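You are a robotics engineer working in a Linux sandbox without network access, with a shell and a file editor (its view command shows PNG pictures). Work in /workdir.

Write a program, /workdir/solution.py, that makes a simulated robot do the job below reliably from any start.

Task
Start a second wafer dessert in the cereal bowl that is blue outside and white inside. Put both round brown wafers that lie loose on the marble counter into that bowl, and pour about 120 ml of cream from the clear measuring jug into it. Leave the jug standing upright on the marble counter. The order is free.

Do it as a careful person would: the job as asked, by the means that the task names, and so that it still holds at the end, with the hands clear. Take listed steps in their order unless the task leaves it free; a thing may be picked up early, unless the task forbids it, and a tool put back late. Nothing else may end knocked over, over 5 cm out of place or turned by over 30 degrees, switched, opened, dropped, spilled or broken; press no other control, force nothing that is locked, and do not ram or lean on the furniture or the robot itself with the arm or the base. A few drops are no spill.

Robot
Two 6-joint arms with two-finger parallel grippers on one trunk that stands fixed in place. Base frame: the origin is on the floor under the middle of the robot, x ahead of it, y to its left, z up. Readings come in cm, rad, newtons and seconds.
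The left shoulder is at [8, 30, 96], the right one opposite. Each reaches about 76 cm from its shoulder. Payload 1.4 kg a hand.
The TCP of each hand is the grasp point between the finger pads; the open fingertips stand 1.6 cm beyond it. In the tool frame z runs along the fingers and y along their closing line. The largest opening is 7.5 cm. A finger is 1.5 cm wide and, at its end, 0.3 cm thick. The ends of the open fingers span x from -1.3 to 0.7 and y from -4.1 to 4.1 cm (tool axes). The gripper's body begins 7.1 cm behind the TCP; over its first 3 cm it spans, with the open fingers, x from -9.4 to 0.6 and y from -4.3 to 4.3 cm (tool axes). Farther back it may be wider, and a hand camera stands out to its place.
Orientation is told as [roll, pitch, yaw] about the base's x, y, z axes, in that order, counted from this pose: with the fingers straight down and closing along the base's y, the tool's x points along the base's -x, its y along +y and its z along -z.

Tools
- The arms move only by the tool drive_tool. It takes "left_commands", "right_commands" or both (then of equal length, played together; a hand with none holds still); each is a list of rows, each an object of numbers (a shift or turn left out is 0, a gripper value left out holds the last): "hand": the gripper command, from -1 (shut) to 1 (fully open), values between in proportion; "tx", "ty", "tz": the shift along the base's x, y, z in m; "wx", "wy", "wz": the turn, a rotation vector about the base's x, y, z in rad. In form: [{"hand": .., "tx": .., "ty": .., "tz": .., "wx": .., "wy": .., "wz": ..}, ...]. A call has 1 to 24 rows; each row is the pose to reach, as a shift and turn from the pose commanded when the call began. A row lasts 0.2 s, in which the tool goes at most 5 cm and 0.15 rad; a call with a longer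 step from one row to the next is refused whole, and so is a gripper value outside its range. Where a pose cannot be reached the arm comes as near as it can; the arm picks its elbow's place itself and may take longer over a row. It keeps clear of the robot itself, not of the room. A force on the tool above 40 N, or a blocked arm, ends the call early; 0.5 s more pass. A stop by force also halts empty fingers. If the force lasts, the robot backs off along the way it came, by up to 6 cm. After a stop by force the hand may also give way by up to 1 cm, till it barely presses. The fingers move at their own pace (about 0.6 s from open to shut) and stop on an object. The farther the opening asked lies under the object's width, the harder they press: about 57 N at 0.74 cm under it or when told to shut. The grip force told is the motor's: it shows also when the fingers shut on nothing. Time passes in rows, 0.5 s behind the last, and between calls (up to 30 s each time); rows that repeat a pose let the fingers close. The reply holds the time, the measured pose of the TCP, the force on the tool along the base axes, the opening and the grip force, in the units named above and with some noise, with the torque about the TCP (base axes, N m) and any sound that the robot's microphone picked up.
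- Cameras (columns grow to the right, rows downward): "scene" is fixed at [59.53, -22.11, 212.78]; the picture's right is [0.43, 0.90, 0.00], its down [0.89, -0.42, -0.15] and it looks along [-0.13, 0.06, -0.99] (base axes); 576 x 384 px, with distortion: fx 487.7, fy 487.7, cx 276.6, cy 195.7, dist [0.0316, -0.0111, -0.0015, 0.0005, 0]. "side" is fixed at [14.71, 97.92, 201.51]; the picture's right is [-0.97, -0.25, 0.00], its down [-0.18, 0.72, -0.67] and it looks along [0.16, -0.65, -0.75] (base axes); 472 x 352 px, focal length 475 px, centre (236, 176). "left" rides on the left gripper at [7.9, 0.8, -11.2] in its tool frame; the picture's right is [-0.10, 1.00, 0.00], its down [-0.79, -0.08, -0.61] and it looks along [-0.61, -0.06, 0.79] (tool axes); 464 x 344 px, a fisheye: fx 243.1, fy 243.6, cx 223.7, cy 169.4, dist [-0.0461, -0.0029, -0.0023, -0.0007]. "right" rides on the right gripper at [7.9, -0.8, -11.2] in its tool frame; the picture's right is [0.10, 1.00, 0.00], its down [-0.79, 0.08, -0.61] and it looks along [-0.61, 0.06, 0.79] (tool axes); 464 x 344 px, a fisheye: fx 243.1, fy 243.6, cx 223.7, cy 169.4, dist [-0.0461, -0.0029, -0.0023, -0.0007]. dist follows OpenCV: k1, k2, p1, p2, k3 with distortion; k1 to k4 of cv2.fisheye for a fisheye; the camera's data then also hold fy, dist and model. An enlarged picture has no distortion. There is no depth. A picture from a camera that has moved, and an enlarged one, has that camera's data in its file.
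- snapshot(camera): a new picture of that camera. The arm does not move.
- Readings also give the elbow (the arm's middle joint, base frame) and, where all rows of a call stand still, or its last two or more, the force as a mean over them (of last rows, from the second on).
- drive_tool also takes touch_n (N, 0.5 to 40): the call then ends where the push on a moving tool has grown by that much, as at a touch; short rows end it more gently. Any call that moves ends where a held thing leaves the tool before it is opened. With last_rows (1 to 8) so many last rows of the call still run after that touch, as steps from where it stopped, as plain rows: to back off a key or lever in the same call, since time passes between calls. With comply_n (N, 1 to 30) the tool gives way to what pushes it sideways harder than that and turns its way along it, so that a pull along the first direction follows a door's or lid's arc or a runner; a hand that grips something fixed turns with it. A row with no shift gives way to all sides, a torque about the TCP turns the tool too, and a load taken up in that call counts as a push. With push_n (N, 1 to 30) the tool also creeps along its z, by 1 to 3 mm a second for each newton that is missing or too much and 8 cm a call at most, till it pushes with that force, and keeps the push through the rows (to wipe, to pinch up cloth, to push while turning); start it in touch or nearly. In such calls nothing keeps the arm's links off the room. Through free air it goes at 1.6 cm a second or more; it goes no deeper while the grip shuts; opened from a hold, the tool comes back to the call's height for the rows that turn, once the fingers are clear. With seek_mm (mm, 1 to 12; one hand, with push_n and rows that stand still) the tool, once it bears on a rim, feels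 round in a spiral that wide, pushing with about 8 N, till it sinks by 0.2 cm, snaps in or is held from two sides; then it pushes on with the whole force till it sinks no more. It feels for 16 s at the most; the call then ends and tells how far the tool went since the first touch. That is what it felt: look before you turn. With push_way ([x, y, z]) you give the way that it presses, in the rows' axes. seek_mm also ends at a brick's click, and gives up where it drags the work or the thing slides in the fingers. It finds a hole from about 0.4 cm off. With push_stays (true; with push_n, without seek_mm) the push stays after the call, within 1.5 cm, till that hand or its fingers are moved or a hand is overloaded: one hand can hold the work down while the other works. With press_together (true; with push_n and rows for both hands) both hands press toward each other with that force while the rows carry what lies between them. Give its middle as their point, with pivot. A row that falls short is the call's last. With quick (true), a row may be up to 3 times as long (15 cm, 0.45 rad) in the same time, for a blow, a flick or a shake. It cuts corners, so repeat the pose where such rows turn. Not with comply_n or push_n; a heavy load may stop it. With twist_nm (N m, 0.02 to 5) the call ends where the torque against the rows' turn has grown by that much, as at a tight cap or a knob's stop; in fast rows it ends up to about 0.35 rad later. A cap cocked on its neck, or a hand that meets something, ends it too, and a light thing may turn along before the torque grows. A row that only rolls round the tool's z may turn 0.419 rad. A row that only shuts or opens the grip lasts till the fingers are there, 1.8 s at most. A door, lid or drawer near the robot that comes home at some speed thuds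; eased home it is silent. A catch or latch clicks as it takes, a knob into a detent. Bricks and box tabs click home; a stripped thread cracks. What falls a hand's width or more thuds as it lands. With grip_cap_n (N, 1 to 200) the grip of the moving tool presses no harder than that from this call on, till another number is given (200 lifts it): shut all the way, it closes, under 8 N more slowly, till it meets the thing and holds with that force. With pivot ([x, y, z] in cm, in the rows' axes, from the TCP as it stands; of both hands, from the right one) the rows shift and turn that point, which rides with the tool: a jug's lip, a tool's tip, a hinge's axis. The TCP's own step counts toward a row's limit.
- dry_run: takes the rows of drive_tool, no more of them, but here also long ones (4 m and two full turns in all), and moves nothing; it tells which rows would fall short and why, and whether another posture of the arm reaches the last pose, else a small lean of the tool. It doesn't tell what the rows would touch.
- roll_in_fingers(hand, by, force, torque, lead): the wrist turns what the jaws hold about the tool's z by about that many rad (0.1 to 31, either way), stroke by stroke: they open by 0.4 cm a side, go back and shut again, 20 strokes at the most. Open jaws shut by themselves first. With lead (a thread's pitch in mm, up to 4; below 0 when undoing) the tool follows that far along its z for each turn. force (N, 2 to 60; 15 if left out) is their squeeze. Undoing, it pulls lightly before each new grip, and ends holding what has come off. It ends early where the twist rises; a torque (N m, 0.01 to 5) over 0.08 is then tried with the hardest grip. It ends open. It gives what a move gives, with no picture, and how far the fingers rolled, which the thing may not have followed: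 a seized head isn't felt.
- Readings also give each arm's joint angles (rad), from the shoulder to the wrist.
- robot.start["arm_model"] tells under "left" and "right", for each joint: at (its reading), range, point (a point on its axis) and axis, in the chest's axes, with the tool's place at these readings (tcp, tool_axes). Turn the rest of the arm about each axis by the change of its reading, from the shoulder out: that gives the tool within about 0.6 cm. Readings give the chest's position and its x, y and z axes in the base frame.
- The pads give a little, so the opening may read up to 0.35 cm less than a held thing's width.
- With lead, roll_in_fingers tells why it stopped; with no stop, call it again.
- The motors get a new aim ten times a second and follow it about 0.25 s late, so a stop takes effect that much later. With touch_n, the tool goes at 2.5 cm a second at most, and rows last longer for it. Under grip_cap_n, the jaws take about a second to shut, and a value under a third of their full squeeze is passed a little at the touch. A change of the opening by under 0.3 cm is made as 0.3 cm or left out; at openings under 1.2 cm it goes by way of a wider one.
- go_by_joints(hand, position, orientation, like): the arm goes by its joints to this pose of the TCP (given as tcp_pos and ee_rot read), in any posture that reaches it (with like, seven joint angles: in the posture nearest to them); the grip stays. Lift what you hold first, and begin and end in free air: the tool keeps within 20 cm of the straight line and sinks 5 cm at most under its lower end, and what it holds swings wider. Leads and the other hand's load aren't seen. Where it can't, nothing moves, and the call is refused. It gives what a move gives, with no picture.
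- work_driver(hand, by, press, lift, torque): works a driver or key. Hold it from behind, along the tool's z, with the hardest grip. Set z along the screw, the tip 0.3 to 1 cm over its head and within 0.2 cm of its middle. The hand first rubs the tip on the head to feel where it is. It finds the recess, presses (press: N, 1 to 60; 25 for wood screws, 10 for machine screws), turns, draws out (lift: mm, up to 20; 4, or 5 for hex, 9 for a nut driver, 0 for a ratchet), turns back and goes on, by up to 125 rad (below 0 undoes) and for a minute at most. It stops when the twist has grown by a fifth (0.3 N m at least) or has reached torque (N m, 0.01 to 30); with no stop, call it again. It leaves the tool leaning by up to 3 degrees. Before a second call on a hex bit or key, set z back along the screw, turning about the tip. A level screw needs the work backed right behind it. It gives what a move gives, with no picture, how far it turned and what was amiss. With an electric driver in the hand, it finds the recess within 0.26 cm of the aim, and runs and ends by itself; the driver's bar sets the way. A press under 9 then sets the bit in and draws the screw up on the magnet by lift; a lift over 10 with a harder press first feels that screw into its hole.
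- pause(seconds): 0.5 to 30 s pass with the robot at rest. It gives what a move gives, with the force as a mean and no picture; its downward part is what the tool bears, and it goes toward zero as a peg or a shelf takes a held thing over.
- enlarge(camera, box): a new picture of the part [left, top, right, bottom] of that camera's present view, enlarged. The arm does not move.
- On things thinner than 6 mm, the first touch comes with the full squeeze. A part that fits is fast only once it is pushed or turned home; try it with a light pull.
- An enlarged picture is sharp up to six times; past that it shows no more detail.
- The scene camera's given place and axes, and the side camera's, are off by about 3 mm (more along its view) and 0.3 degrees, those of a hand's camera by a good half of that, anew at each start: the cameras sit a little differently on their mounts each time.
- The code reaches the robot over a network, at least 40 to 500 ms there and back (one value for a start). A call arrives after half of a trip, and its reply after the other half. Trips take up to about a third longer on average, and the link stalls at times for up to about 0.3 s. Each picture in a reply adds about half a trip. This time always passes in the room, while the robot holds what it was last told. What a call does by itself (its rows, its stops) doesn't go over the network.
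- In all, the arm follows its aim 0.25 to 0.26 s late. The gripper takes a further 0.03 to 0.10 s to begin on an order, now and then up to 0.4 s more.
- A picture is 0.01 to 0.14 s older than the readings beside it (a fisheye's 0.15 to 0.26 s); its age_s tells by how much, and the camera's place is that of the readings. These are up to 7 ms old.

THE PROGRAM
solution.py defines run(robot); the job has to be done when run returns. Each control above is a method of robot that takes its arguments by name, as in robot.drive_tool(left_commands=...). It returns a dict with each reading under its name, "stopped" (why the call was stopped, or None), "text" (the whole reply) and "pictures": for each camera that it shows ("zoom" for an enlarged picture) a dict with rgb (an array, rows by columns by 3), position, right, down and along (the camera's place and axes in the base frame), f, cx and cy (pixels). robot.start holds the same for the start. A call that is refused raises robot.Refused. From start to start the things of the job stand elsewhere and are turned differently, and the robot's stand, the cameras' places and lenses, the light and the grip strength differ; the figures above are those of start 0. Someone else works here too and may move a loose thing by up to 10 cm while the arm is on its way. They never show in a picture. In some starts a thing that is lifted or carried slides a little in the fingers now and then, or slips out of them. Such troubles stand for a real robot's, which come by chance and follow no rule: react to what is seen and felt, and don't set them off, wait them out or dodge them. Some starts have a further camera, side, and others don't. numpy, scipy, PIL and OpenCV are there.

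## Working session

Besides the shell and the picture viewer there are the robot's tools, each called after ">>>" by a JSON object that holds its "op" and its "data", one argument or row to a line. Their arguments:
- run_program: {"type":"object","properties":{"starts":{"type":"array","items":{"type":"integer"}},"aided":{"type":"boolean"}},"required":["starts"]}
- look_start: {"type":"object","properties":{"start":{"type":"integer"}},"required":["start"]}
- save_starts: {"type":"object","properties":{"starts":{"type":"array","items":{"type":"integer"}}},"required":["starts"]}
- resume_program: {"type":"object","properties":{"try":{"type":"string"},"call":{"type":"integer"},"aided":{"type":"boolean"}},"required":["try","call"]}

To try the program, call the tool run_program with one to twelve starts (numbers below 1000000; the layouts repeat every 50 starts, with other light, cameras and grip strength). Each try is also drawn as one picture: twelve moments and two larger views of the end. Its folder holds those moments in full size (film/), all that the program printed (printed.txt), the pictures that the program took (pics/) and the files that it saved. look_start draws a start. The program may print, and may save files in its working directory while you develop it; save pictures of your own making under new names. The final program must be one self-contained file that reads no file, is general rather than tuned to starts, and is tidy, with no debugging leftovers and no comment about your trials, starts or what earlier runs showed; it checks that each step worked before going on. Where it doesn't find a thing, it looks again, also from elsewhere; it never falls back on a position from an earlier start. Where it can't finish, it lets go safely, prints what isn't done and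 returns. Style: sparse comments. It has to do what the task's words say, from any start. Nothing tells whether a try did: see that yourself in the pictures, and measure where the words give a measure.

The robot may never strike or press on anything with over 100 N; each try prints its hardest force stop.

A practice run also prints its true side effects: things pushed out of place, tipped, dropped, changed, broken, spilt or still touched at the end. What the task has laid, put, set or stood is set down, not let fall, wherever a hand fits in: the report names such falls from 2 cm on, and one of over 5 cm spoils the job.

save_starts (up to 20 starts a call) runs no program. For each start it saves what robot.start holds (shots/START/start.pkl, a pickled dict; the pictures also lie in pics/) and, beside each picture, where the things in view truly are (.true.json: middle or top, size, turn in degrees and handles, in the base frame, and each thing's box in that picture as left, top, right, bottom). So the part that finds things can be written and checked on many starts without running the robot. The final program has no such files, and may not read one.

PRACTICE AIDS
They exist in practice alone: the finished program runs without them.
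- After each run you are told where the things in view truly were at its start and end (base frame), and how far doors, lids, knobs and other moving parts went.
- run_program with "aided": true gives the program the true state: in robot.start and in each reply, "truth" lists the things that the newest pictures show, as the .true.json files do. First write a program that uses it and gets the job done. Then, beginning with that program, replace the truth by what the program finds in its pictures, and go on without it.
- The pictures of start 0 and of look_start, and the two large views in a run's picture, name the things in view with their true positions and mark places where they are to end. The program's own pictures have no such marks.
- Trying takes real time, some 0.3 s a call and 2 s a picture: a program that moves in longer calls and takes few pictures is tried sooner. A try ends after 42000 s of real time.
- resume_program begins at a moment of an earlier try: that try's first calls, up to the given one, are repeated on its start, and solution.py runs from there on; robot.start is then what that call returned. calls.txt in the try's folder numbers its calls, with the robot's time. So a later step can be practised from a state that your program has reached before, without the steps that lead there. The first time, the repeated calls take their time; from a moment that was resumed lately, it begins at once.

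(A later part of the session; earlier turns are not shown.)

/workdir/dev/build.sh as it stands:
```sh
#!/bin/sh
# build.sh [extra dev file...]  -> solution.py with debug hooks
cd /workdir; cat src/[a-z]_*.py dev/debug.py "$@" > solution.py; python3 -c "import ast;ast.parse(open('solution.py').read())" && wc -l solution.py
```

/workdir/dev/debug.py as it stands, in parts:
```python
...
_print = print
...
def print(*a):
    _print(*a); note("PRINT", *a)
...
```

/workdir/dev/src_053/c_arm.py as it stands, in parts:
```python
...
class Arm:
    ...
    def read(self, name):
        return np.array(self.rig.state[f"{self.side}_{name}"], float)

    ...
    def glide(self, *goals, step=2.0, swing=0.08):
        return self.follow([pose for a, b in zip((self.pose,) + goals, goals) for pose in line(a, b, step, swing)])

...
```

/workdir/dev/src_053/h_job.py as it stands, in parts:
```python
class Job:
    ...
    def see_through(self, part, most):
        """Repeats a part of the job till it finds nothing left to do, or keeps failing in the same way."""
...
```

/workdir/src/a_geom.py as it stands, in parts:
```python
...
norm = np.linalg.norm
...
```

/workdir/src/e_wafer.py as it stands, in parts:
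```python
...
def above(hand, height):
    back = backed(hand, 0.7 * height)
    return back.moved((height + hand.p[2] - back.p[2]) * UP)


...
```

```bash
cd /workdir; for r in 050 051 052 053 054 056 057; do echo $r $(ls -d runs/${r}_* 2>/dev/null | wc -l) $(cat runs/${r}_*/log.txt 2>/dev/null| grep -c " shut ") $(cat runs/${r}_*/log.txt 2>/dev/null| grep -c "pinched at"); done; for s in 407 418 426; do echo == $s; grep -E " (plan|miss|shut|trim|PRINT|place) " runs/057_start$s/log.txt | cut -c1-130; done
```

```text
050 2 0 0
051 2 0 0
052 8 23 6
053 3 6 0
054 8 20 4
056 6 15 2
057 5 15 5
== 407
#7 t8 plan [[6.47 left -70.00 35.00] [-13.91 right 40.00 35.00]]
#9 t19 place [66.12  9.67 90.  ] 1.00
#10 t19 place [ 60.5  -19.38  90.  ] 0.97
#13 t22 place [66.14  9.68 90.  ] 0.93
#14 t22 place [ 60.5  -19.38  90.  ] 0.97
#17 t24 place [66.14  9.68 90.  ] 0.93
#18 t24 place [ 60.5  -19.38  90.  ] 0.97
#24 t31 miss 0.16 0.01 0.12 [-0.1  -0.26 -1.26  0.01  0.01 -0.01]
#26 t34 miss -0.19 0.02 0.11 [-0.13 -0.09 -1.28  0.01  0.01 -0.  ]
#28 t38 miss -0.04 0.20 0.13 [-0.01 -0.   -1.25  0.01  0.01 -0.  ]
#29 t42 shut 2.48 7.5
#42 t64 plan [[4.97 left -50.00 35.00]]
#44 t72 place [66.12  9.67 90.  ] 1.00
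#47 t75 place [66.12  9.67 90.  ] 1.00
#50 t77 place [66.12  9.67 90.  ] 1.00
#54 t82 miss -0.02 -0.01 -0.05 [-0.09 -0.15 -1.77  0.01  0.02 -0.01]
#55 t86 shut 0.00 0.4
#60 t91 trim [-1.07  1.14  0.11] -0.20
#62 t94 PRINT A step failed: the wafer isn't pinched at its middle.
#66 t98 plan [[4.97 left -50.00 35.00]]
#68 t106 place [66.12  9.67 90.  ] 1.00
#71 t108 place [66.12  9.67 90.  ] 1.00
#74 t111 place [66.12  9.67 90.  ] 1.00
#79 t116 miss -0.03 -0.05 -0.04 [-0.16 -0.17 -1.75  0.01  0.03 -0.  ]
#80 t120 shut 0.00 0.7
#86 t127 trim [-1.29  0.54  0.05] -0.40
#88 t130 PRINT A step failed: the wafer isn't pinched at its middle.
#92 t134 plan [[5.60 left 20.00 35.00]]
#94 t141 place [66.12  9.67 90.  ] 1.00
#97 t144 place [66.12  9.67 90.  ] 1.00
#100 t146 place [66.12  9.66 90.  ] 1.00
#104 t150 miss 0.06 0.21 0.06 [-0.04  0.12 -1.42 -0.    0.02  0.  ]
#105 t154 shut 2.69 7.0
== 418
#7 t8 plan [[6.47 left 0.00 35.00] [-19.59 right 40.00 40.00]]
#9 t18 place [65.86 11.52 90.  ] 0.79
#10 t18 place [ 63.04 -12.4   90.  ] 0.96
#13 t21 place [65.87 11.52 90.  ] 0.88
#14 t21 place [ 63.04 -12.4   90.  ] 0.97
#18 t24 place [65.87 11.52 90.  ] 0.83
#19 t24 place [ 63.04 -12.4   90.  ] 0.96
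#25 t30 miss 0.03 0.07 -0.19 [-0.03  0.1  -1.11  0.01  0.01  0.  ]
#26 t33 shut 2.69 6.1
#38 t54 plan [[4.97 left -40.00 35.00]]
#40 t61 place [65.87 11.53 90.  ] 1.00
#44 t64 place [65.87 11.53 90.  ] 1.00
#48 t67 place [65.87 11.53 90.  ] 1.00
#52 t71 miss -0.09 0.00 -0.33 [-0.09 -0.11 -1.9   0.    0.03  0.  ]
#53 t75 shut 0.00 17.7
#59 t81 trim [-1.04  0.56  0.06] -0.20
#61 t84 PRINT A step failed: the wafer isn't pinched at its middle.
#65 t88 plan [[4.97 left -40.00 35.00]]
#67 t95 place [65.87 11.53 90.  ] 1.00
#70 t98 place [65.87 11.53 90.  ] 1.00
#73 t100 place [65.87 11.52 90.  ] 1.00
#77 t104 miss -0.11 -0.03 -0.33 [-0.19 -0.28 -2.18 -0.    0.03 -0.01]
#78 t106 shut 2.57 4.0
== 426
#7 t8 plan [[7.74 left -50.00 35.00] [-45.94 right 50.00 51.00]]
#9 t19 place [53.31 -2.45 90.  ] 1.00
#12 t24 place [53.31 -2.45 90.  ] 1.00
#17 t30 place [53.31 -2.45 90.  ] 1.00
#21 t36 miss -0.08 -0.17 0.11 [-0.04 -0.   -1.1   0.01  0.01  0.  ]
#22 t41 shut 0.00 0.6
#27 t49 trim [-0.84  0.64  0.06] -0.17
#29 t53 PRINT A step failed: the wafer isn't pinched at its middle.
#33 t57 plan [[7.74 left -40.00 35.00] [7.74 right -20.00 35.00]]
#35 t71 place [53.31 -2.45 90.  ] 1.00
#36 t71 place [ 41.8  -31.65  90.  ] 0.97
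#39 t76 place [53.38 -2.39 90.  ] 0.96
#40 t76 place [ 41.8  -31.65  90.  ] 0.97
#43 t80 place [53.38 -2.39 90.  ] 0.97
#44 t80 place [ 41.8  -31.65  90.  ] 0.97
#48 t87 miss 0.11 0.37 0.19 [ 0.    0.15 -1.59  0.02  0.02  0.  ]
#49 t91 shut 2.60 6.6
#64 t121 plan [[6.36 left -50.00 35.00] [-48.84 right 50.00 51.00]]
#66 t133 place [53.31 -2.45 90.  ] 1.00
#69 t137 place [53.31 -2.45 90.  ] 1.00
#72 t141 place [53.31 -2.45 90.  ] 1.00
#78 t149 miss 0.02 -0.07 0.15 [-0.11  0.   -1.48  0.01  0.02  0.  ]
#79 t154 shut 0.00 0.0
#84 t162 trim [-1.08  0.56  0.02] -0.37
#86 t166 PRINT A step failed: the wafer isn't pinched at its middle.
#90 t170 plan [[6.36 left -50.00 35.00] [-51.48 right 50.00 51.00]]
#92 t182 place [53.31 -2.45 90.  ] 1.00
#95 t186 place [53.31 -2.45 90.  ] 1.00
#98 t190 place [53.31 -2.45 90.  ] 1.00
#102 t196 miss -0.10 0.21 0.09 [-0.15 -0.01 -1.66  0.01  0.03 -0.  ]
#103 t200 shut 2.51 9.0
```

```bash
cd /workdir; cat > /tmp/st.py <<'EOF'
import glob,re,numpy as np
rows=[]
for f in sorted(glob.glob('runs/0[45]*_start*/log.txt')):
    n=int(f[5:8])
    if n<44: continue
    trim={'left':0,'right':0}; L=open(f).read().splitlines(); side=pitch=None; miss=None
    for i,l in enumerate(L):
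        if ' plan [[' in l:
            ps=re.findall(r'\[(-?[\d.]+) (left|right) (-?[\d.]+) ([\d.]+)\]',l)
            if ps: b=max(ps,key=lambda p:float(p[0])); side,pitch=b[1],float(b[3])
        if ' miss ' in l: miss=[float(x) for x in l.split()[3:6]]
        if ' shut ' in l:
            w=float(l.split()[3]); esc=None; t0=trim[side]
            for m in L[i+1:i+8]:
                if ' trim ' in m:
                    v=re.findall(r'-?\d+\.\d*',m.split('trim')[1]); esc=float(v[0]); trim[side]=float(v[-1]); break
                if ' plan ' in m: break
            rows.append((n,f[14:17],side,pitch,miss[0],miss[2],t0,w,esc))
A=rows
print(len(A))
for lo,hi in ((20,32),(33,37),(38,42),(43,52)):
    B=[r for r in A if lo<=r[3]<=hi and r[6]==0]
    ok=[r for r in B if r[7]>=2.4 and r[7]<3.3]
    print(lo,hi,len(B),'ok',len(ok),'back',sum(1 for r in B if r[8] is not None and r[8]<0),'ahead',sum(1 for r in B if r[8] is not None and r[8]>0),'w',np.round(np.percentile([r[7] for r in ok],[10,50,90]),2) if ok else '')
B=[r for r in A if r[3]<=40]
# effective offset of fingertips beyond the judged middle
for lo,hi in ((-.7,-.3),(-.3,-.15),(-.15,-.05),(-.05,.05),(.05,.2),(.2,.6)):
    C=[r for r in B if lo<=r[6]-r[4]<hi]
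    print(lo,hi,len(C),'back',sum(1 for r in C if r[8] is not None and r[8]<0),'ahead',sum(1 for r in C if r[8] is not None and r[8]>0),'mean w ok',np.round(np.mean([r[7] for r in C if r[7]>2.3]),2) if C else '')
EOF
python3 /tmp/st.py
```

```text
134
20 32 0 ok 0 back 0 ahead 0 w 
33 37 93 ok 82 back 5 ahead 6 w [2.53 2.7  2.76]
38 42 1 ok 1 back 0 ahead 0 w [2.68 2.68 2.68]
43 52 11 ok 11 back 0 ahead 0 w [2.58 2.74 2.79]
-0.7 -0.3 1 back 0 ahead 0 mean w ok 2.69
-0.3 -0.15 7 back 2 ahead 0 mean w ok 2.65
-0.15 -0.05 25 back 2 ahead 2 mean w ok 2.71
-0.05 0.05 47 back 2 ahead 4 mean w ok 2.73
0.05 0.2 34 back 4 ahead 2 mean w ok 2.75
0.2 0.6 3 back 0 ahead 0 mean w ok 2.66
```

>>> {"op": "resume_program", "data": {
  "try": "056_start414",
  "call": 13,
  "aided": true
}}

```text
start 414: the program crashed; ended at 25 s after 0 calls; force stops 0; side effects: dessert bowl was pushed out of place; dessert bowl is still touched; picture: runs/058_start414/film.png
truly, at the start (base frame, cm): vanilla wafer middle [72.8, 21.6, 90.4], turned -19.0 degrees; cereal bowl middle [66.3, 4.3, 93.4], turned -28.0 degrees; vanilla wafer middle [52.8, -1.3, 90.4], turned 134.0 degrees; measuring jug middle [58.9, -22.9, 97.2], turned -176.0 degrees; counter front top [61.0, -5.0, 90.0], turned -90.0 degrees; right dish cupboard door middle [52.4, -31.9, 51.1], turned to 0.0 degrees (shut 0.0, open 108.0); top utensil unit drawer middle [72.3, 53.0, 78.0], slid to 0.0 (shut 0.0, open 47.5); kitchen scale tare button middle [69.8, 59.9, 91.9], slid to -0.0 (shut 0.0, open 0.2)
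truly, at the end (base frame, cm): vanilla wafer middle [72.8, 21.6, 90.4], turned -19.0 degrees; cereal bowl middle [60.5, -3.7, 93.4], turned -45.0 degrees; vanilla wafer middle [52.8, -1.3, 90.4], turned 134.0 degrees; measuring jug middle [58.9, -22.9, 97.2], turned -176.0 degrees; counter front top [61.0, -5.0, 90.0], turned -90.0 degrees; banana slice middle [88.5, -14.8, 93.7], turned 74.0 degrees; banana slice middle [89.7, -11.9, 93.4], turned -38.0 degrees; banana slice middle [91.7, -9.8, 93.1], turned -120.0 degrees; banana slice middle [91.6, -14.6, 93.1], turned 46.0 degrees; banana slice middle [91.6, -17.6, 93.9], turned -150.0 degrees; banana slice middle [95.1, -5.9, 93.6], turned 159.0 degrees; glass of banana pudding middle [96.5, 2.3, 98.0], turned -92.0 degrees; vanilla wafer middle [96.3, 3.9, 100.9], turned -114.0 degrees
truly, parts that move: right dish cupboard door turns from 0 (shut) to 108 (open) degrees: 0 at the start, 0 to 0 on the way, 0 at the end; top utensil unit drawer slides from 0 (shut) to 475 (open) mm: 0 at the start, 0 to 0 on the way, 0 at the end; kitchen scale tare button slides from 0 (shut) to 2 (open) mm: -0 at the start, -0 to -0 on the way, -0 at the end
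Traceback (most recent call last):
  File "solution.py", line 1732, in run
    job = Job(robot)
  File "solution.py", line 1616, in __init__
    self.scene = Scene(Rig(robot))
                       ~~~^^^^^^^
  File "solution.py", line 1701, in _i
    _rig[:] = [self]; self.n = 0; self.last = {}; _init(self, robot)
                                                  ~~~~~^^^^^^^^^^^^^
  File "solution.py", line 794, in __init__
    self.mounts = {side: arm.pose.inverse() * Pose(self.seen[side].eye, self.seen[side].axes.T)
                                                   ~~~~~~~~~^^^^^^
KeyError: 'left'
```

```bash
cd /workdir; grep -E "TRUE bowl|PRINT|survey" runs/054_start414/log.txt | head -12 | cut -c1-150; sed -n 8,20p runs/054_start414/calls.txt
```

```text
#1 t2       TRUE bowl [66.30 4.30 93.40] yaw -28.00 tilt 0
#7 t8 survey [[52.5 -1.5 90. ] [72.5 21.5 90. ]] 0.00
#8 t20       TRUE bowl [57.20 2.90 93.40] yaw -9.00 tilt 0
#24 t40       TRUE bowl [57.20 2.20 93.40] yaw -15.00 tilt 0
#32 t48 PRINT A step failed: the wafer isn't pinched at its middle.
#36 t53 survey [[72.5 21.5 90. ]] 0.02
#65 t107 survey [[53.5 -3.5 90. ]] 1.06
#88 t139 PRINT A step failed: the wafer isn't pinched at its middle.
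#96 t153 survey [[53.5 -3.5 90. ]] 1.05
#120 t190 PRINT A step failed: the wafer isn't pinched at its middle.
#131 t209 survey [] 1.05
#134 t209 survey [] 1.05
8 20.4 s drive_tool
9 21.6 s drive_tool
10 22.4 s drive_tool
11 22.4 s enlarge
12 24.3 s drive_tool
13 25.1 s drive_tool
14 25.2 s enlarge
15 26.3 s drive_tool
16 27.1 s drive_tool
17 27.9 s drive_tool
18 30.5 s drive_tool
19 30.6 s enlarge
20 34.1 s drive_tool
```

View /workdir/runs/058_start414/film.png

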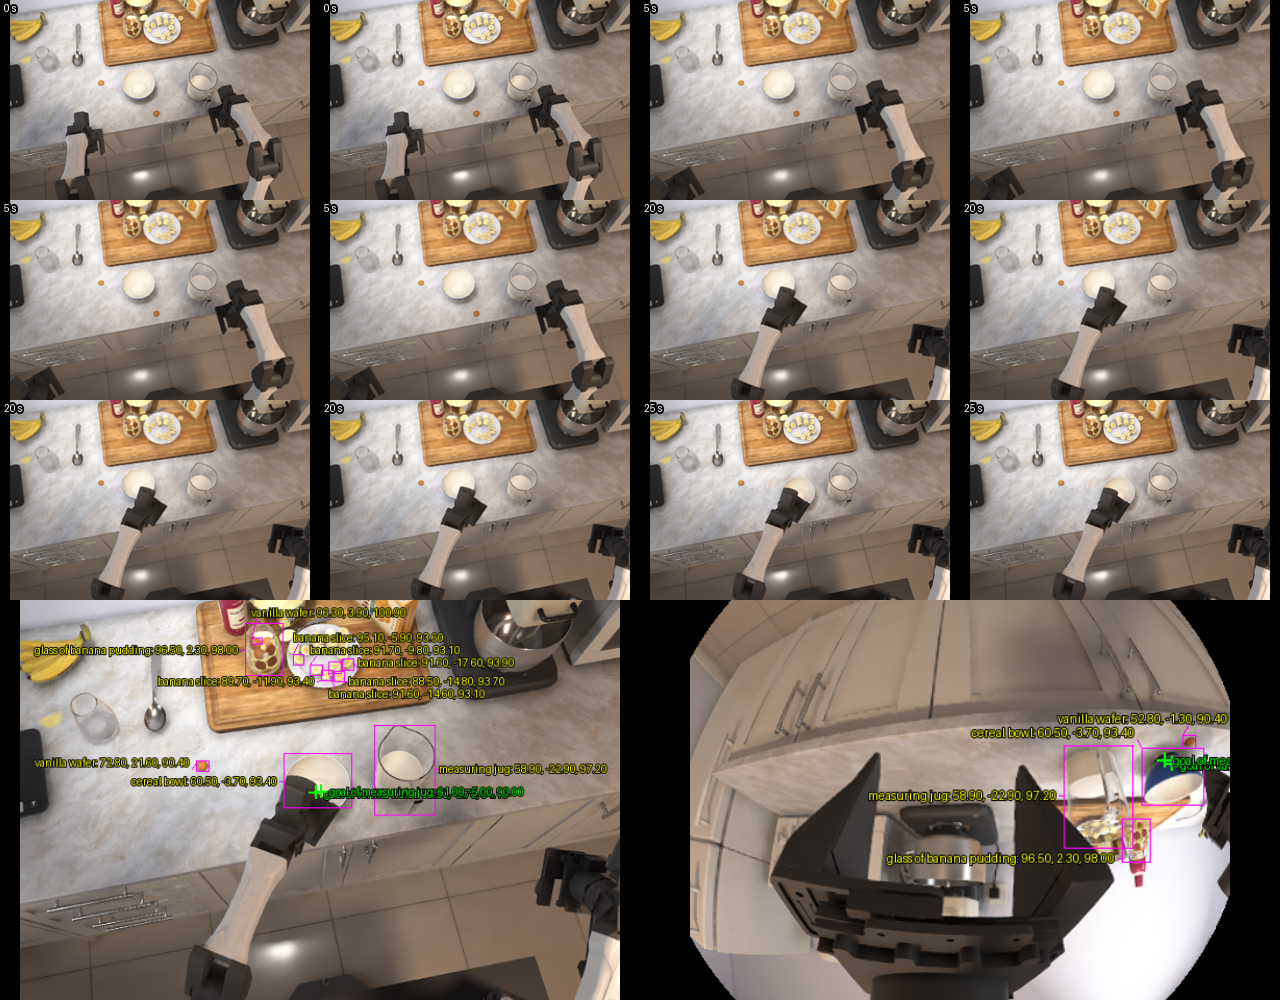

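```bash
cd /workdir; cat /tmp/patch.py; cat > /tmp/dist.py <<'EOF'
import glob,re,numpy as np
for f in sorted(glob.glob('runs/0*_start*/log.txt')):
    L=open(f).read().splitlines(); last=None
    for i,l in enumerate(L):
        m=re.search(r'TRUE bowl \[([-\d. ]+)\] yaw (\S+)',l)
        if m:
            p=np.array(m.group(1).split(),float)
            if last is not None and np.linalg.norm(p-last)>2.5:
                prev=[x for x in L[:i] if 'TRUE' not in x][-1]
                print(f[5:17],l.split()[:2],last[:2],p[:2],'%.1f'%np.linalg.norm(p-last),'|',prev[:70])
            last=p
EOF
python3 /tmp/dist.py; ls runs | wc -l
```

```text
s=open('/workdir/solution.py').read()
s=s.replace('''        self.mounts = {side: arm.pose.inverse() * Pose(self.seen[side].eye, self.seen[side].axes.T)
                       for side, arm in self.arms.items()}''','''        self.mounts = {side: arm.pose.inverse() * Pose(self.seen[side].eye, self.seen[side].axes.T)
                       for side, arm in self.arms.items() if side in self.seen}''').replace('robot.start["pictures"].items()','robot.start.get("pictures", {}).items()')
open('/workdir/solution.py','w').write(s)
036_start29/ ['#8', 't19'] [66.8  2.4] [70.9 -6.1] 9.4 | #7 t8 plan [[3.31 left -60.00 35.00] [-1.77 right -10.00 35.00]]
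044_start239 ['#180', 't309'] [63.8  1. ] [59.1  3.3] 5.2 | #178 t305 low [ 0.24 -0.48 -0.28] 2.70 [ 2.02 -2.02  2.15] 54.21
044_start239 ['#181', 't314'] [59.1  3.3] [58.2 10.8] 7.6 | #178 t305 low [ 0.24 -0.48 -0.28] 2.70 [ 2.02 -2.02  2.15] 54.21
048_start264 ['#8', 't20'] [66.3  4.3] [68.  -1.5] 6.0 | #7 t8 plan [[0.90 left -60.00 35.00] [-5.14 right 0.00 35.00]]
053_start364 ['#8', 't22'] [66.3  4.3] [63.2 -3.4] 8.3 | #7 t8 plan [[1.64 left -60.00 35.00] [-2.28 right 0.00 35.00]]
054_start414 ['#8', 't20'] [66.3  4.3] [57.2  2.9] 9.2 | #7 t8 plan [[2.06 left -60.00 35.00] [-2.45 right 0.00 35.00]]
136Traceback (most recent call last):
  File "/tmp/dist.py", line 9, in <module>
    prev=[x for x in L[:i] if 'TRUE' not in x][-1]
         ~~~~~~~~~~~~~~~~~~~~~~~~~~~~~~~~~~~~~^^^^
IndexError: list index out of range
```

```bash
cd /workdir; cat > /tmp/dist.py <<'EOF'
import glob,re,numpy as np
for f in sorted(glob.glob('runs/0*_start*/log.txt')):
    L=open(f).read().splitlines(); last={}; touched=set(); w0=[]
    for i,l in enumerate(L):
        if ' shut ' in l or ' miss ' in l: touched.add('wafer')
        if ' rim ' in l or ' bar ' in l: touched.add('jug')
        m=re.search(r'TRUE (\w+) \[([-\d. ]+)\] yaw (\S+)',l)
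        if m:
            n=m.group(1); p=np.array(m.group(2).split(),float)
            if n=='wafer':
                if l.startswith('#1 '): w0.append(p); continue
                if w0 and n not in touched and min(np.linalg.norm(p-q) for q in w0)>2: print(f[5:17],l[:70]); w0.append(p)
                continue
            if n in last and n not in touched and np.linalg.norm(p-last[n])>2.5:
                print(f[5:17],n,l.split()[:2],last[n][:2],p[:2],'%.1f'%np.linalg.norm(p-last[n]))
            last[n]=p
EOF
python3 /tmp/dist.py; ls -d runs/*_start* | sed 's/.*start//' | awk '{print $1%50}' | sort -n | uniq -c | awk '{printf "%s:%s ",$2,$1}'; echo; ls -d runs/*_start* | awk -F_start '{if($2%50==14||$2%50==29)print}' | tr '\n' ' '
```

```text
019_start7/l jug ['#5', 't192'] [ 59.1 -16.2] [ 58.7 -16.2] 8.6
019_start7/l jug ['#9', 't198'] [ 59.1 -16.4] [ 61.  -18.3] 10.8
019_start7/l jug ['#10', 't199'] [ 61.  -18.3] [ 59.8 -17.2] 5.7
019_start7/l jug ['#11', 't201'] [ 59.8 -17.2] [ 60.1 -17.3] 3.0
019_start7/l jug ['#15', 't208'] [ 59.5 -16.8] [ 58.4 -15.7] 7.6
019_start7/l jug ['#16', 't211'] [ 58.4 -15.7] [ 59.5 -16.5] 6.9
021_start4/l #53 t67       TRUE wafer [51.00 4.90 90.50] yaw 176.00 tilt 3
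021_start4/l #120 t154       TRUE wafer [56.00 1.20 90.40] yaw 172.00 tilt 1
021_start4/l #162 t206       TRUE wafer [58.10 0.40 90.40] yaw 171.00 tilt 0
025_start7/l jug ['#4', 't189'] [ 56.8 -14.3] [ 58.8 -15.8] 2.5
025_start7/l jug ['#13', 't204'] [ 58.5 -15.7] [ 56.3 -14.3] 5.6
025_start7/l jug ['#15', 't208'] [ 56.6 -14.5] [ 56.2 -14.6] 9.5
025_start7/l jug ['#16', 't210'] [ 56.2 -14.6] [ 58.2 -16.2] 6.1
025_start7/l jug ['#17', 't215'] [ 58.2 -16.2] [ 57.9 -16.4] 7.6
025_start7/l jug ['#18', 't217'] [ 57.9 -16.4] [ 58.7 -16.6] 10.4
030_start7/l jug ['#9', 't205'] [ 58.4 -10.8] [58.3 -8.3] 2.6
030_start7/l jug ['#12', 't213'] [58.8 -6.5] [59.4 -4.8] 2.7
030_start7/l jug ['#16', 't223'] [60.1 -3.3] [58.8 -2.5] 3.5
031_start7/l jug ['#7', 't200'] [ 58.9 -14.9] [ 57.1 -12.1] 4.8
036_start29/ bowl ['#8', 't19'] [66.8  2.4] [70.9 -6.1] 9.4
044_start239 bowl ['#180', 't309'] [63.8  1. ] [59.1  3.3] 5.2
044_start239 bowl ['#181', 't314'] [59.1  3.3] [58.2 10.8] 7.6
047_start236 #2 t39       TRUE wafer [40.90 -10.00 101.20] yaw -95.00 tilt 3
047_start236 #3 t40       TRUE wafer [42.50 -6.90 101.00] yaw -84.00 tilt 7
047_start236 #4 t41       TRUE wafer [43.90 -3.80 100.40] yaw -72.00 tilt 10
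047_start236 #5 t42       TRUE wafer [45.10 -0.70 99.30] yaw -61.00 tilt 11
048_start264 bowl ['#8', 't20'] [66.3  4.3] [68.  -1.5] 6.0
049_start289 #28 t317       TRUE wafer [61.90 0.80 105.00] yaw -178.00 tilt 24
049_start289 #40 t334       TRUE wafer [64.00 -0.20 104.80] yaw -178.00 tilt 26
049_start289 #46 t343       TRUE wafer [61.20 1.20 99.60] yaw -179.00 tilt 20
050_start254 jug ['#19', 't41'] [ 56.4 -17.6] [ 59.2 -13.8] 4.7
050_start289 jug ['#19', 't43'] [ 62.6 -22.2] [ 64.7 -18.5] 4.3
053_start364 bowl ['#8', 't22'] [66.3  4.3] [63.2 -3.4] 8.3
054_start414 bowl ['#8', 't20'] [66.3  4.3] [57.2  2.9] 9.2
055_start414 bowl ['#11', 't20'] [66.3  4.3] [60.2  3.6] 6.1
055_start414 bowl ['#12', 't21'] [60.2  3.6] [57.2  3.3] 3.0
056_start414 bowl ['#11', 't23'] [66.3  4.3] [60.5 -3.7] 9.9
056_start414 bowl ['#15', 't27'] [60.5 -3.7] [62.4 -5.3] 2.5
0:8 1:3 2:10 3:1 4:9 5:5 6:5 7:17 8:1 9:1 10:2 11:2 12:1 13:2 14:14 15:1 16:6 17:1 18:2 19:1 20:2 21:2 22:2 23:1 24:1 25:1 26:2 27:1 28:1 29:5 30:1 31:1 32:1 33:2 34:1 35:1 36:5 37:2 38:1 39:11 
runs/034_start14 runs/035_start14 runs/036_start14 runs/036_start29 runs/041_start29 runs/048_start264 runs/048_start279 runs/052_start264 runs/052_start279 runs/053_start264 runs/053_start314 runs/053_start364 runs/054_start414 runs/054_start429 runs/055_start414 runs/056_start264 runs/056_start414 runs/057_start414 runs/058_start414 
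```

```bash
cd /workdir; cat > dev/x23.py <<'EOF'

def run(robot):
    pics = {c: robot.snapshot(camera=c)["pictures"][c] for c in ("scene", "left", "right")}
    robot.start["pictures"] = pics
    job = Job(robot)
    arm = job.scene.arms[0]
    arm.glide(above(arm.pose, 5))
    job.scene.wafers = [np.array([52.5, -1.5, 90.]), np.array([72.5, 21.5, 90.])]
    job.see_through(job.raise_hands, 2); job.see_through(job.lay_wafers, 14)
    _print("laid", job.laid)
EOF
sh dev/build.sh dev/x23.py
```

```text
1739 solution.py
```

>>> {"op": "resume_program", "data": {
  "try": "056_start414",
  "call": 13,
  "aided": true
}}

```text
start 414: the program ran to its end; ended at 181 s after 104 calls; force stops 0; side effects: dessert bowl was pushed out of place; picture: runs/059_start414/film.png
truly, at the start (base frame, cm): vanilla wafer middle [72.8, 21.6, 90.4], turned -19.0 degrees; cereal bowl middle [66.3, 4.3, 93.4], turned -28.0 degrees; vanilla wafer middle [52.8, -1.3, 90.4], turned 134.0 degrees; measuring jug middle [58.9, -22.9, 97.2], turned -176.0 degrees; counter front top [61.0, -5.0, 90.0], turned -90.0 degrees; right dish cupboard door middle [52.4, -31.9, 51.1], turned to 0.0 degrees (shut 0.0, open 108.0); top utensil unit drawer middle [72.3, 53.0, 78.0], slid to 0.0 (shut 0.0, open 47.5); kitchen scale tare button middle [69.8, 59.9, 91.9], slid to -0.0 (shut 0.0, open 0.2)
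truly, at the end (base frame, cm): vanilla wafer middle [62.3, -5.4, 91.2], turned -48.0 degrees; cereal bowl middle [60.8, -4.0, 93.4], turned -43.0 degrees; vanilla wafer middle [62.4, -3.2, 91.5], turned -176.0 degrees; measuring jug middle [58.9, -22.9, 97.2], turned -176.0 degrees; counter front top [61.0, -5.0, 90.0], turned -90.0 degrees
truly, parts that move: right dish cupboard door turns from 0 (shut) to 108 (open) degrees: 0 at the start, 0 to 0 on the way, 0 at the end; top utensil unit drawer slides from 0 (shut) to 475 (open) mm: 0 at the start, 0 to 0 on the way, 0 at the end; kitchen scale tare button slides from 0 (shut) to 2 (open) mm: -0 at the start, -0 to -0 on the way, -0 at the end; left dish cupboard door turns from 0 (shut) to 108 (open) degrees: 0 at the start, 0 to 0 on the way, 0 at the end
A step failed: the wafer isn't pinched at its middle.
laid 2
```

>>> {"op": "resume_program", "data": {
  "try": "054_start414",
  "call": 10,
  "aided": true
}}

```text
start 414: the program ran to its end; ended at 151 s after 89 calls; force stops 0; side effects: dessert bowl was pushed out of place; picture: runs/060_start414/film.png
truly, at the start (base frame, cm): vanilla wafer middle [72.8, 21.6, 90.4], turned -19.0 degrees; cereal bowl middle [66.3, 4.3, 93.4], turned -28.0 degrees; vanilla wafer middle [52.8, -1.3, 90.4], turned 134.0 degrees; measuring jug middle [58.9, -22.9, 97.2], turned -176.0 degrees; counter front top [61.0, -5.0, 90.0], turned -90.0 degrees; right dish cupboard door middle [52.4, -31.9, 51.1], turned to 0.0 degrees (shut 0.0, open 108.0); top utensil unit drawer middle [72.3, 53.0, 78.0], slid to 0.0 (shut 0.0, open 47.5); kitchen scale tare button middle [69.8, 59.9, 91.9], slid to -0.0 (shut 0.0, open 0.2)
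truly, at the end (base frame, cm): vanilla wafer middle [59.5, 2.4, 91.2], turned -25.0 degrees; cereal bowl middle [58.8, 3.6, 93.4], turned -13.0 degrees; vanilla wafer middle [60.6, 4.9, 91.4], turned 120.0 degrees; measuring jug middle [58.9, -22.9, 97.2], turned -176.0 degrees; counter front top [61.0, -5.0, 90.0], turned -90.0 degrees
truly, parts that move: right dish cupboard door turns from 0 (shut) to 108 (open) degrees: 0 at the start, 0 to 0 on the way, 0 at the end; top utensil unit drawer slides from 0 (shut) to 475 (open) mm: 0 at the start, 0 to 0 on the way, 0 at the end; kitchen scale tare button slides from 0 (shut) to 2 (open) mm: -0 at the start, -0 to -0 on the way, -0 at the end; left dish cupboard door turns from 0 (shut) to 108 (open) degrees: 0 at the start, 0 to 0 on the way, 0 at the end
A step failed: the bowl doesn't show at its place.
laid 2
```

```bash
cd /workdir; ls runs/053_start364 runs/053_start364/film; cat runs/053_start364/printed.txt; grep -E "TRUE bowl|PRINT|survey" runs/053_start364/log.txt runs/048_start264/log.txt runs/036_start29/log.txt runs/055_start414/log.txt| cut -c1-150 | head -40
```

```text
runs/053_start364:
calls.txt
film
film.png
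log.txt
pics
printed.txt
solution.py

runs/053_start364/film:
00_0s.png
01_8s.png
02_27s.png
03_40s.png
04_48s.png
05_59s.png
06_65s.png
07_71s.png
08_88s.png
09_103s.png
10_119s.png
11_122s.png
laid 2
runs/053_start364/log.txt:#1 t2       TRUE bowl [66.30 4.30 93.40] yaw -28.00 tilt 0
runs/053_start364/log.txt:#7 t8 survey [[52.5 -1.5 90. ] [73.  21.5 90. ]] 0.00
runs/053_start364/log.txt:#8 t22       TRUE bowl [63.20 -3.40 93.40] yaw -29.00 tilt 0
runs/053_start364/log.txt:#13 t26       TRUE bowl [63.50 -3.50 93.40] yaw -28.00 tilt 0
runs/053_start364/log.txt:#42 t71 survey [[72.5 21.  90. ]] 1.05
runs/053_start364/log.txt:#70 t120 survey [] 1.94
runs/048_start264/log.txt:#1 t2       TRUE bowl [66.30 4.30 93.40] yaw -28.00 tilt 0
runs/048_start264/log.txt:#7 t8 survey [[53. -1. 90.] [73.  21.5 90. ]] 0.00
runs/048_start264/log.txt:#8 t20       TRUE bowl [68.00 -1.50 93.40] yaw -28.00 tilt 0
runs/048_start264/log.txt:#45 t66 survey [[73.  21.5 90. ]] 1.07
runs/048_start264/log.txt:#45 t66 PRINT A step failed: no hand reaches the wafer.
runs/048_start264/log.txt:#48 t66 survey [[73.  21.5 90. ]] 1.05
runs/048_start264/log.txt:#48 t66 PRINT A step failed: no hand reaches the wafer.
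runs/048_start264/log.txt:#51 t66 survey [[73.  21.5 90. ]] 1.07
runs/048_start264/log.txt:#51 t66 PRINT A step failed: no hand reaches the wafer.
runs/048_start264/log.txt:#54 t66 survey [[73.  21.5 90. ]] 1.07
runs/048_start264/log.txt:#54 t66 PRINT A step failed: no hand reaches the wafer.
runs/048_start264/log.txt:#57 t66 survey [[73.  21.5 90. ]] 1.07
runs/048_start264/log.txt:#57 t66 PRINT A step failed: no hand reaches the wafer.
runs/048_start264/log.txt:#60 t66 survey [[73.  21.5 90. ]] 1.06
runs/048_start264/log.txt:#79 t105 survey [[73.  21.5 90. ]] 1.05
runs/048_start264/log.txt:#197 t234 survey [[73.  21.5 90. ]] 1.00
runs/048_start264/log.txt:#197 t234 PRINT Not done: only 1 of the two wafers got into the bowl.
runs/036_start29/log.txt:#1 t2       TRUE bowl [66.80 2.40 93.40] yaw -77.00 tilt 0
runs/036_start29/log.txt:#7 t8 survey [[52.5 -2.5 90. ] [70.  19.5 90. ]] 0.00
runs/036_start29/log.txt:#8 t19       TRUE bowl [70.90 -6.10 93.40] yaw -75.00 tilt 0
runs/036_start29/log.txt:#31 t56 PRINT A step failed: the bowl isn't where the hand can reach into it.
runs/036_start29/log.txt:#35 t61 survey [[52.5 -2.5 90. ] [70.  19.5 90. ]] 0.00
runs/036_start29/log.txt:#35 t61 PRINT A step failed: no hand can take the wafer to the bowl.
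runs/036_start29/log.txt:#38 t61 survey [[52.5 -2.5 90. ] [70.  19.5 90. ]] 0.00
runs/036_start29/log.txt:#67 t118 survey [[70.  19.5 90. ]] 1.00
runs/036_start29/log.txt:#67 t118 PRINT A step failed: no hand can take the wafer to the bowl.
runs/036_start29/log.txt:#70 t118 survey [[70.  19.5 90. ]] 1.00
runs/036_start29/log.txt:#70 t118 PRINT A step failed: no hand can take the wafer to the bowl.
runs/036_start29/log.txt:#73 t118 survey [[70.  19.5 90. ]] 1.00
runs/036_start29/log.txt:#73 t118 PRINT A step failed: no hand can take the wafer to the bowl.
runs/036_start29/log.txt:#76 t118 survey [[70.  19.5 90. ]] 1.00
runs/036_start29/log.txt:#76 t118 PRINT A step failed: no hand can take the wafer to the bowl.
runs/036_start29/log.txt:#79 t118 survey [[70.  19.5 90. ]] 1.00
runs/036_start29/log.txt:#79 t118 PRINT A step failed: no hand can take the wafer to the bowl.
```

```bash
cd /workdir
rm -rf dev/src_060; cp -r src dev/src_060; sh dev/build.sh
```

```text
1729 solution.py
```

>>> {"op": "run_program", "data": {
  "starts": [453,458,459,462,465,467],
  "aided": true
}}

```text
start 453: the program ran to its end; ended at 281 s after 235 calls; force stops 0; side effects: none; picture: runs/061_start453/film.png
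truly, at the start (base frame, cm): vanilla wafer middle [53.3, 23.2, 90.4], turned -54.0 degrees; cereal bowl middle [52.7, 1.4, 93.4], turned 1.0 degrees; vanilla wafer middle [39.6, -3.1, 90.4], turned -90.0 degrees; measuring jug middle [41.8, -23.4, 97.2], turned 134.0 degrees; counter front top [46.0, -5.0, 90.0], turned -90.0 degrees; kitchen scale tare button middle [54.8, 59.9, 91.9], slid to -0.0 (shut 0.0, open 0.2); top utensil unit drawer middle [57.3, 53.0, 78.0], slid to 0.0 (shut 0.0, open 47.5); stemless glass middle [72.0, 44.0, 96.0], turned -92.0 degrees
truly, at the end (base frame, cm): vanilla wafer middle [51.2, 2.5, 93.0], turned -17.0 degrees; cereal bowl middle [52.7, 1.4, 93.4], turned 1.0 degrees; vanilla wafer middle [53.8, 1.0, 93.0], turned -60.0 degrees; measuring jug middle [42.0, -23.9, 97.2], turned 168.0 degrees; counter front top [46.0, -5.0, 90.0], turned -90.0 degrees; kitchen scale tare button middle [54.8, 59.9, 91.9], slid to -0.0 (shut 0.0, open 0.2)
truly, parts that move: kitchen scale tare button slides from 0 (shut) to 2 (open) mm: -0 at the start, -0 to -0 on the way, -0 at the end; top utensil unit drawer slides from 0 (shut) to 475 (open) mm: 0 at the start, 0 to 0 on the way, 0 at the end; left dish cupboard door turns from 0 (shut) to 108 (open) degrees: 0 at the start, 0 to 0 on the way, 0 at the end; second utensil unit drawer slides from 0 (shut) to 475 (open) mm: 0 at the start, 0 to 0 on the way, 0 at the end
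A step failed: the wafer isn't pinched at its middle.

start 458: the program ran to its end; ended at 260 s after 201 calls; force stops 0; side effects: none; picture: runs/061_start458/film.png
truly, at the start (base frame, cm): vanilla wafer middle [57.5, 22.6, 90.4], turned 162.0 degrees; cereal bowl middle [56.9, 6.3, 93.4], turned -90.0 degrees; vanilla wafer middle [42.7, 3.2, 90.4], turned -152.0 degrees; measuring jug middle [56.1, -27.3, 97.2], turned -22.0 degrees; counter front top [51.0, 0.0, 90.0], turned -90.0 degrees; right dish cupboard door middle [42.4, -26.9, 51.1], turned to 0.0 degrees (shut 0.0, open 108.0); left dish cupboard door middle [42.4, 12.9, 51.1], turned to 0.0 degrees (shut 0.0, open 108.0); top utensil unit drawer middle [62.3, 58.0, 78.0], slid to 0.0 (shut 0.0, open 47.5)
truly, at the end (base frame, cm): vanilla wafer middle [55.4, 7.5, 93.0], turned 176.0 degrees; cereal bowl middle [56.9, 6.3, 93.4], turned -90.0 degrees; vanilla wafer middle [57.9, 6.2, 93.0], turned -112.0 degrees; measuring jug middle [56.1, -26.8, 97.2], turned -41.0 degrees; counter front top [51.0, 0.0, 90.0], turned -90.0 degrees
truly, parts that move: right dish cupboard door turns from 0 (shut) to 108 (open) degrees: 0 at the start, 0 to 0 on the way, 0 at the end; left dish cupboard door turns from 0 (shut) to 108 (open) degrees: 0 at the start, 0 to 0 on the way, 0 at the end; top utensil unit drawer slides from 0 (shut) to 475 (open) mm: 0 at the start, 0 to 0 on the way, 0 at the end; kitchen scale tare button slides from 0 (shut) to 2 (open) mm: -0 at the start, -0 to -0 on the way, -0 at the end; stand mixer beater turns from 0 (shut) to 180 (open) degrees: 0 at the start, 0 to 0 on the way, 0 at the end; stand mixer head turns from 0 (shut)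 to 50 (open) degrees: -0 at the start, -0 to -0 on the way, -0 at the end

start 459: the program ran to its end; ended at 334 s after 279 calls; force stops 0; side effects: none; picture: runs/061_start459/film.png
truly, at the start (base frame, cm): vanilla wafer middle [60.3, 28.6, 90.4], turned -31.0 degrees; cereal bowl middle [45.9, 6.4, 93.4], turned 171.0 degrees; vanilla wafer middle [44.1, -5.3, 90.4], turned -126.0 degrees; measuring jug middle [51.8, -23.9, 97.2], turned 35.0 degrees; counter front top [51.0, 0.0, 90.0], turned -90.0 degrees; right dish cupboard door middle [42.4, -26.9, 51.1], turned to 0.0 degrees (shut 0.0, open 108.0); left dish cupboard door middle [42.4, 12.9, 51.1], turned to 0.0 degrees (shut 0.0, open 108.0); top utensil unit drawer middle [62.3, 58.0, 78.0], slid to 0.0 (shut 0.0, open 47.5)
truly, at the end (base frame, cm): vanilla wafer middle [44.2, 7.3, 93.0], turned -31.0 degrees; cereal bowl middle [45.9, 6.4, 93.4], turned 171.0 degrees; vanilla wafer middle [47.1, 7.0, 93.0], turned -123.0 degrees; measuring jug middle [52.3, -28.7, 97.2], turned -37.0 degrees; counter front top [51.0, 0.0, 90.0], turned -90.0 degrees
truly, parts that move: right dish cupboard door turns from 0 (shut) to 108 (open) degrees: 0 at the start, 0 to 0 on the way, 0 at the end; left dish cupboard door turns from 0 (shut) to 108 (open) degrees: 0 at the start, 0 to 0 on the way, 0 at the end; top utensil unit drawer slides from 0 (shut) to 475 (open) mm: 0 at the start, 0 to 0 on the way, 0 at the end; kitchen scale tare button slides from 0 (shut) to 2 (open) mm: -0 at the start, -0 to -0 on the way, -0 at the end; second utensil unit drawer slides from 0 (shut) to 475 (open) mm: 0 at the start, 0 to 0 on the way, 0 at the end; stand mixer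 beater turns from 0 (shut) to 180 (open) degrees: 0 at the start, 0 to 0 on the way, 0 at the end; stand mixer head turns from 0 (shut) to 50 (open) degrees: -0 at the start, -0 to -0 on the way, -0 at the end
A step failed: the wafer isn't pinched at its middle.
A step failed: the move stopped in row 8 (left hand): the held thing left the tool.

start 462: the program ran to its end; ended at 353 s after 225 calls; force stops 0; side effects: none; picture: runs/061_start462/film.png
truly, at the start (base frame, cm): vanilla wafer middle [46.3, 22.0, 90.4], turned -77.0 degrees; cereal bowl middle [57.9, 2.0, 93.4], turned 14.0 degrees; vanilla wafer middle [44.3, -3.8, 90.4], turned -148.0 degrees; measuring jug middle [58.6, -30.2, 97.2], turned 89.0 degrees; counter front top [51.0, -5.0, 90.0], turned -90.0 degrees; right dish cupboard door middle [42.4, -31.9, 51.1], turned to 0.0 degrees (shut 0.0, open 108.0); top utensil unit drawer middle [62.3, 53.0, 78.0], slid to 0.0 (shut 0.0, open 47.5); kitchen scale tare button middle [59.8, 59.9, 91.9], slid to -0.0 (shut 0.0, open 0.2)
truly, at the end (base frame, cm): vanilla wafer middle [59.6, 1.4, 92.9], turned -36.0 degrees; cereal bowl middle [57.9, 2.0, 93.4], turned 14.0 degrees; vanilla wafer middle [57.0, 2.8, 92.9], turned -107.0 degrees; measuring jug middle [55.9, -32.9, 97.2], turned -154.0 degrees; counter front top [51.0, -5.0, 90.0], turned -90.0 degrees; kitchen scale tare button middle [59.8, 59.9, 91.9], slid to -0.0 (shut 0.0, open 0.2)
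truly, parts that move: right dish cupboard door turns from 0 (shut) to 108 (open) degrees: 0 at the start, 0 to 0 on the way, 0 at the end; top utensil unit drawer slides from 0 (shut) to 475 (open) mm: 0 at the start, 0 to 0 on the way, 0 at the end; kitchen scale tare button slides from 0 (shut) to 2 (open) mm: -0 at the start, -0 to -0 on the way, -0 at the end; left dish cupboard door turns from 0 (shut) to 108 (open) degrees: 0 at the start, 0 to 0 on the way, 0 at the end; second utensil unit drawer slides from 0 (shut) to 475 (open) mm: 0 at the start, 0 to 0 on the way, 0 at the end; stand mixer beater turns from 0 (shut) to 180 (open) degrees: 0 at the start, 0 to 0 on the way, 0 at the end; stand mixer head turns from 0 (shut) to 50 (open) degrees: -0 at the start, -0 to -0 on the way, -0 at the end

start 465: the program ran to its end; ended at 292 s after 235 calls; force stops 0; side effects: none; picture: runs/061_start465/film.png
truly, at the start (base frame, cm): vanilla wafer middle [47.2, 11.6, 90.4], turned -79.0 degrees; cereal bowl middle [58.2, -3.6, 93.4], turned 174.0 degrees; vanilla wafer middle [44.3, -10.2, 90.4], turned -80.0 degrees; measuring jug middle [48.9, -29.1, 97.2], turned -179.0 degrees; counter front top [51.0, -10.0, 90.0], turned -90.0 degrees; top utensil unit drawer middle [62.3, 48.0, 78.0], slid to 0.0 (shut 0.0, open 47.5); kitchen scale tare button middle [59.8, 54.9, 91.9], slid to -0.0 (shut 0.0, open 0.2); right dish cupboard door middle [42.4, -36.9, 51.1], turned to 0.0 degrees (shut 0.0, open 108.0); second utensil unit drawer middle [62.3, 48.0, 63.6], slid to 0.0 (shut 0.0, open 47.5)
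truly, at the end (base frame, cm): vanilla wafer middle [59.3, -5.2, 92.9], turned -113.0 degrees; cereal bowl middle [58.2, -3.6, 93.4], turned 174.0 degrees; vanilla wafer middle [59.0, -2.3, 93.0], turned -39.0 degrees; measuring jug middle [50.3, -30.0, 97.2], turned -155.0 degrees; counter front top [51.0, -10.0, 90.0], turned -90.0 degrees; kitchen scale tare button middle [59.8, 54.9, 91.9], slid to -0.0 (shut 0.0, open 0.2)
truly, parts that move: top utensil unit drawer slides from 0 (shut) to 475 (open) mm: 0 at the start, 0 to 0 on the way, 0 at the end; kitchen scale tare button slides from 0 (shut) to 2 (open) mm: -0 at the start, -0 to -0 on the way, -0 at the end; right dish cupboard door turns from 0 (shut) to 108 (open) degrees: 0 at the start, 0 to 0 on the way, 0 at the end; second utensil unit drawer slides from 0 (shut) to 475 (open) mm: 0 at the start, 0 to 0 on the way, 0 at the end; left dish cupboard door turns from 0 (shut) to 108 (open) degrees: 0 at the start, 0 to 0 on the way, 0 at the end; stand mixer beater turns from 0 (shut) to 180 (open) degrees: 0 at the start, 0 to 0 on the way, 0 at the end
A step failed: the wafer isn't pinched at its middle.

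start 467: the program ran to its end; ended at 346 s after 232 calls; force stops 0; side effects: jug tipped; spilled 309 ml or g; layer slice was pushed out of place; jug was dropped, not set down; something was spilt; picture: runs/061_start467/film.png
truly, at the start (base frame, cm): vanilla wafer middle [54.6, 17.2, 90.4], turned -171.0 degrees; cereal bowl middle [55.3, 0.7, 93.4], turned -178.0 degrees; vanilla wafer middle [44.4, -7.9, 90.4], turned -179.0 degrees; measuring jug middle [55.4, -21.2, 97.2], turned 146.0 degrees; counter front top [51.0, -5.0, 90.0], turned -90.0 degrees; right dish cupboard door middle [42.4, -31.9, 51.1], turned to 0.0 degrees (shut 0.0, open 108.0); top utensil unit drawer middle [62.3, 53.0, 78.0], slid to 0.0 (shut 0.0, open 47.5); kitchen scale tare button middle [59.8, 59.9, 91.9], slid to -0.0 (shut 0.0, open 0.2)
truly, at the end (base frame, cm): vanilla wafer middle [55.7, -0.6, 91.2], turned -174.0 degrees; cereal bowl middle [55.5, 1.1, 93.4], turned -175.0 degrees; vanilla wafer middle [56.9, 2.0, 91.2], turned -123.0 degrees; measuring jug middle [61.9, -16.1, 95.1], turned -32.0 degrees; counter front top [51.0, -5.0, 90.0], turned -90.0 degrees; kitchen scale tare button middle [59.8, 59.9, 91.9], slid to -0.0 (shut 0.0, open 0.2)
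truly, parts that move: right dish cupboard door turns from 0 (shut) to 108 (open) degrees: 0 at the start, 0 to 0 on the way, 0 at the end; top utensil unit drawer slides from 0 (shut) to 475 (open) mm: 0 at the start, 0 to 0 on the way, 0 at the end; kitchen scale tare button slides from 0 (shut) to 2 (open) mm: -0 at the start, -0 to -0 on the way, -0 at the end; stand mixer beater turns from 0 (shut) to 180 (open) degrees: 0 at the start, 0 to 0 on the way, 0 at the end
A step failed: the wafer isn't pinched at its middle.
A step failed: the move stopped in row 8 (right hand): the held thing left the tool.
A step failed: the upright jug isn't found.
A step failed: the upright jug isn't found.
A step failed: the upright jug isn't found.
A step failed: the upright jug isn't found.
A step failed: the upright jug isn't found.
Not done: the bowl holds about 0 ml of cream.
Not confirmed: that the jug stands upright on the counter.
```

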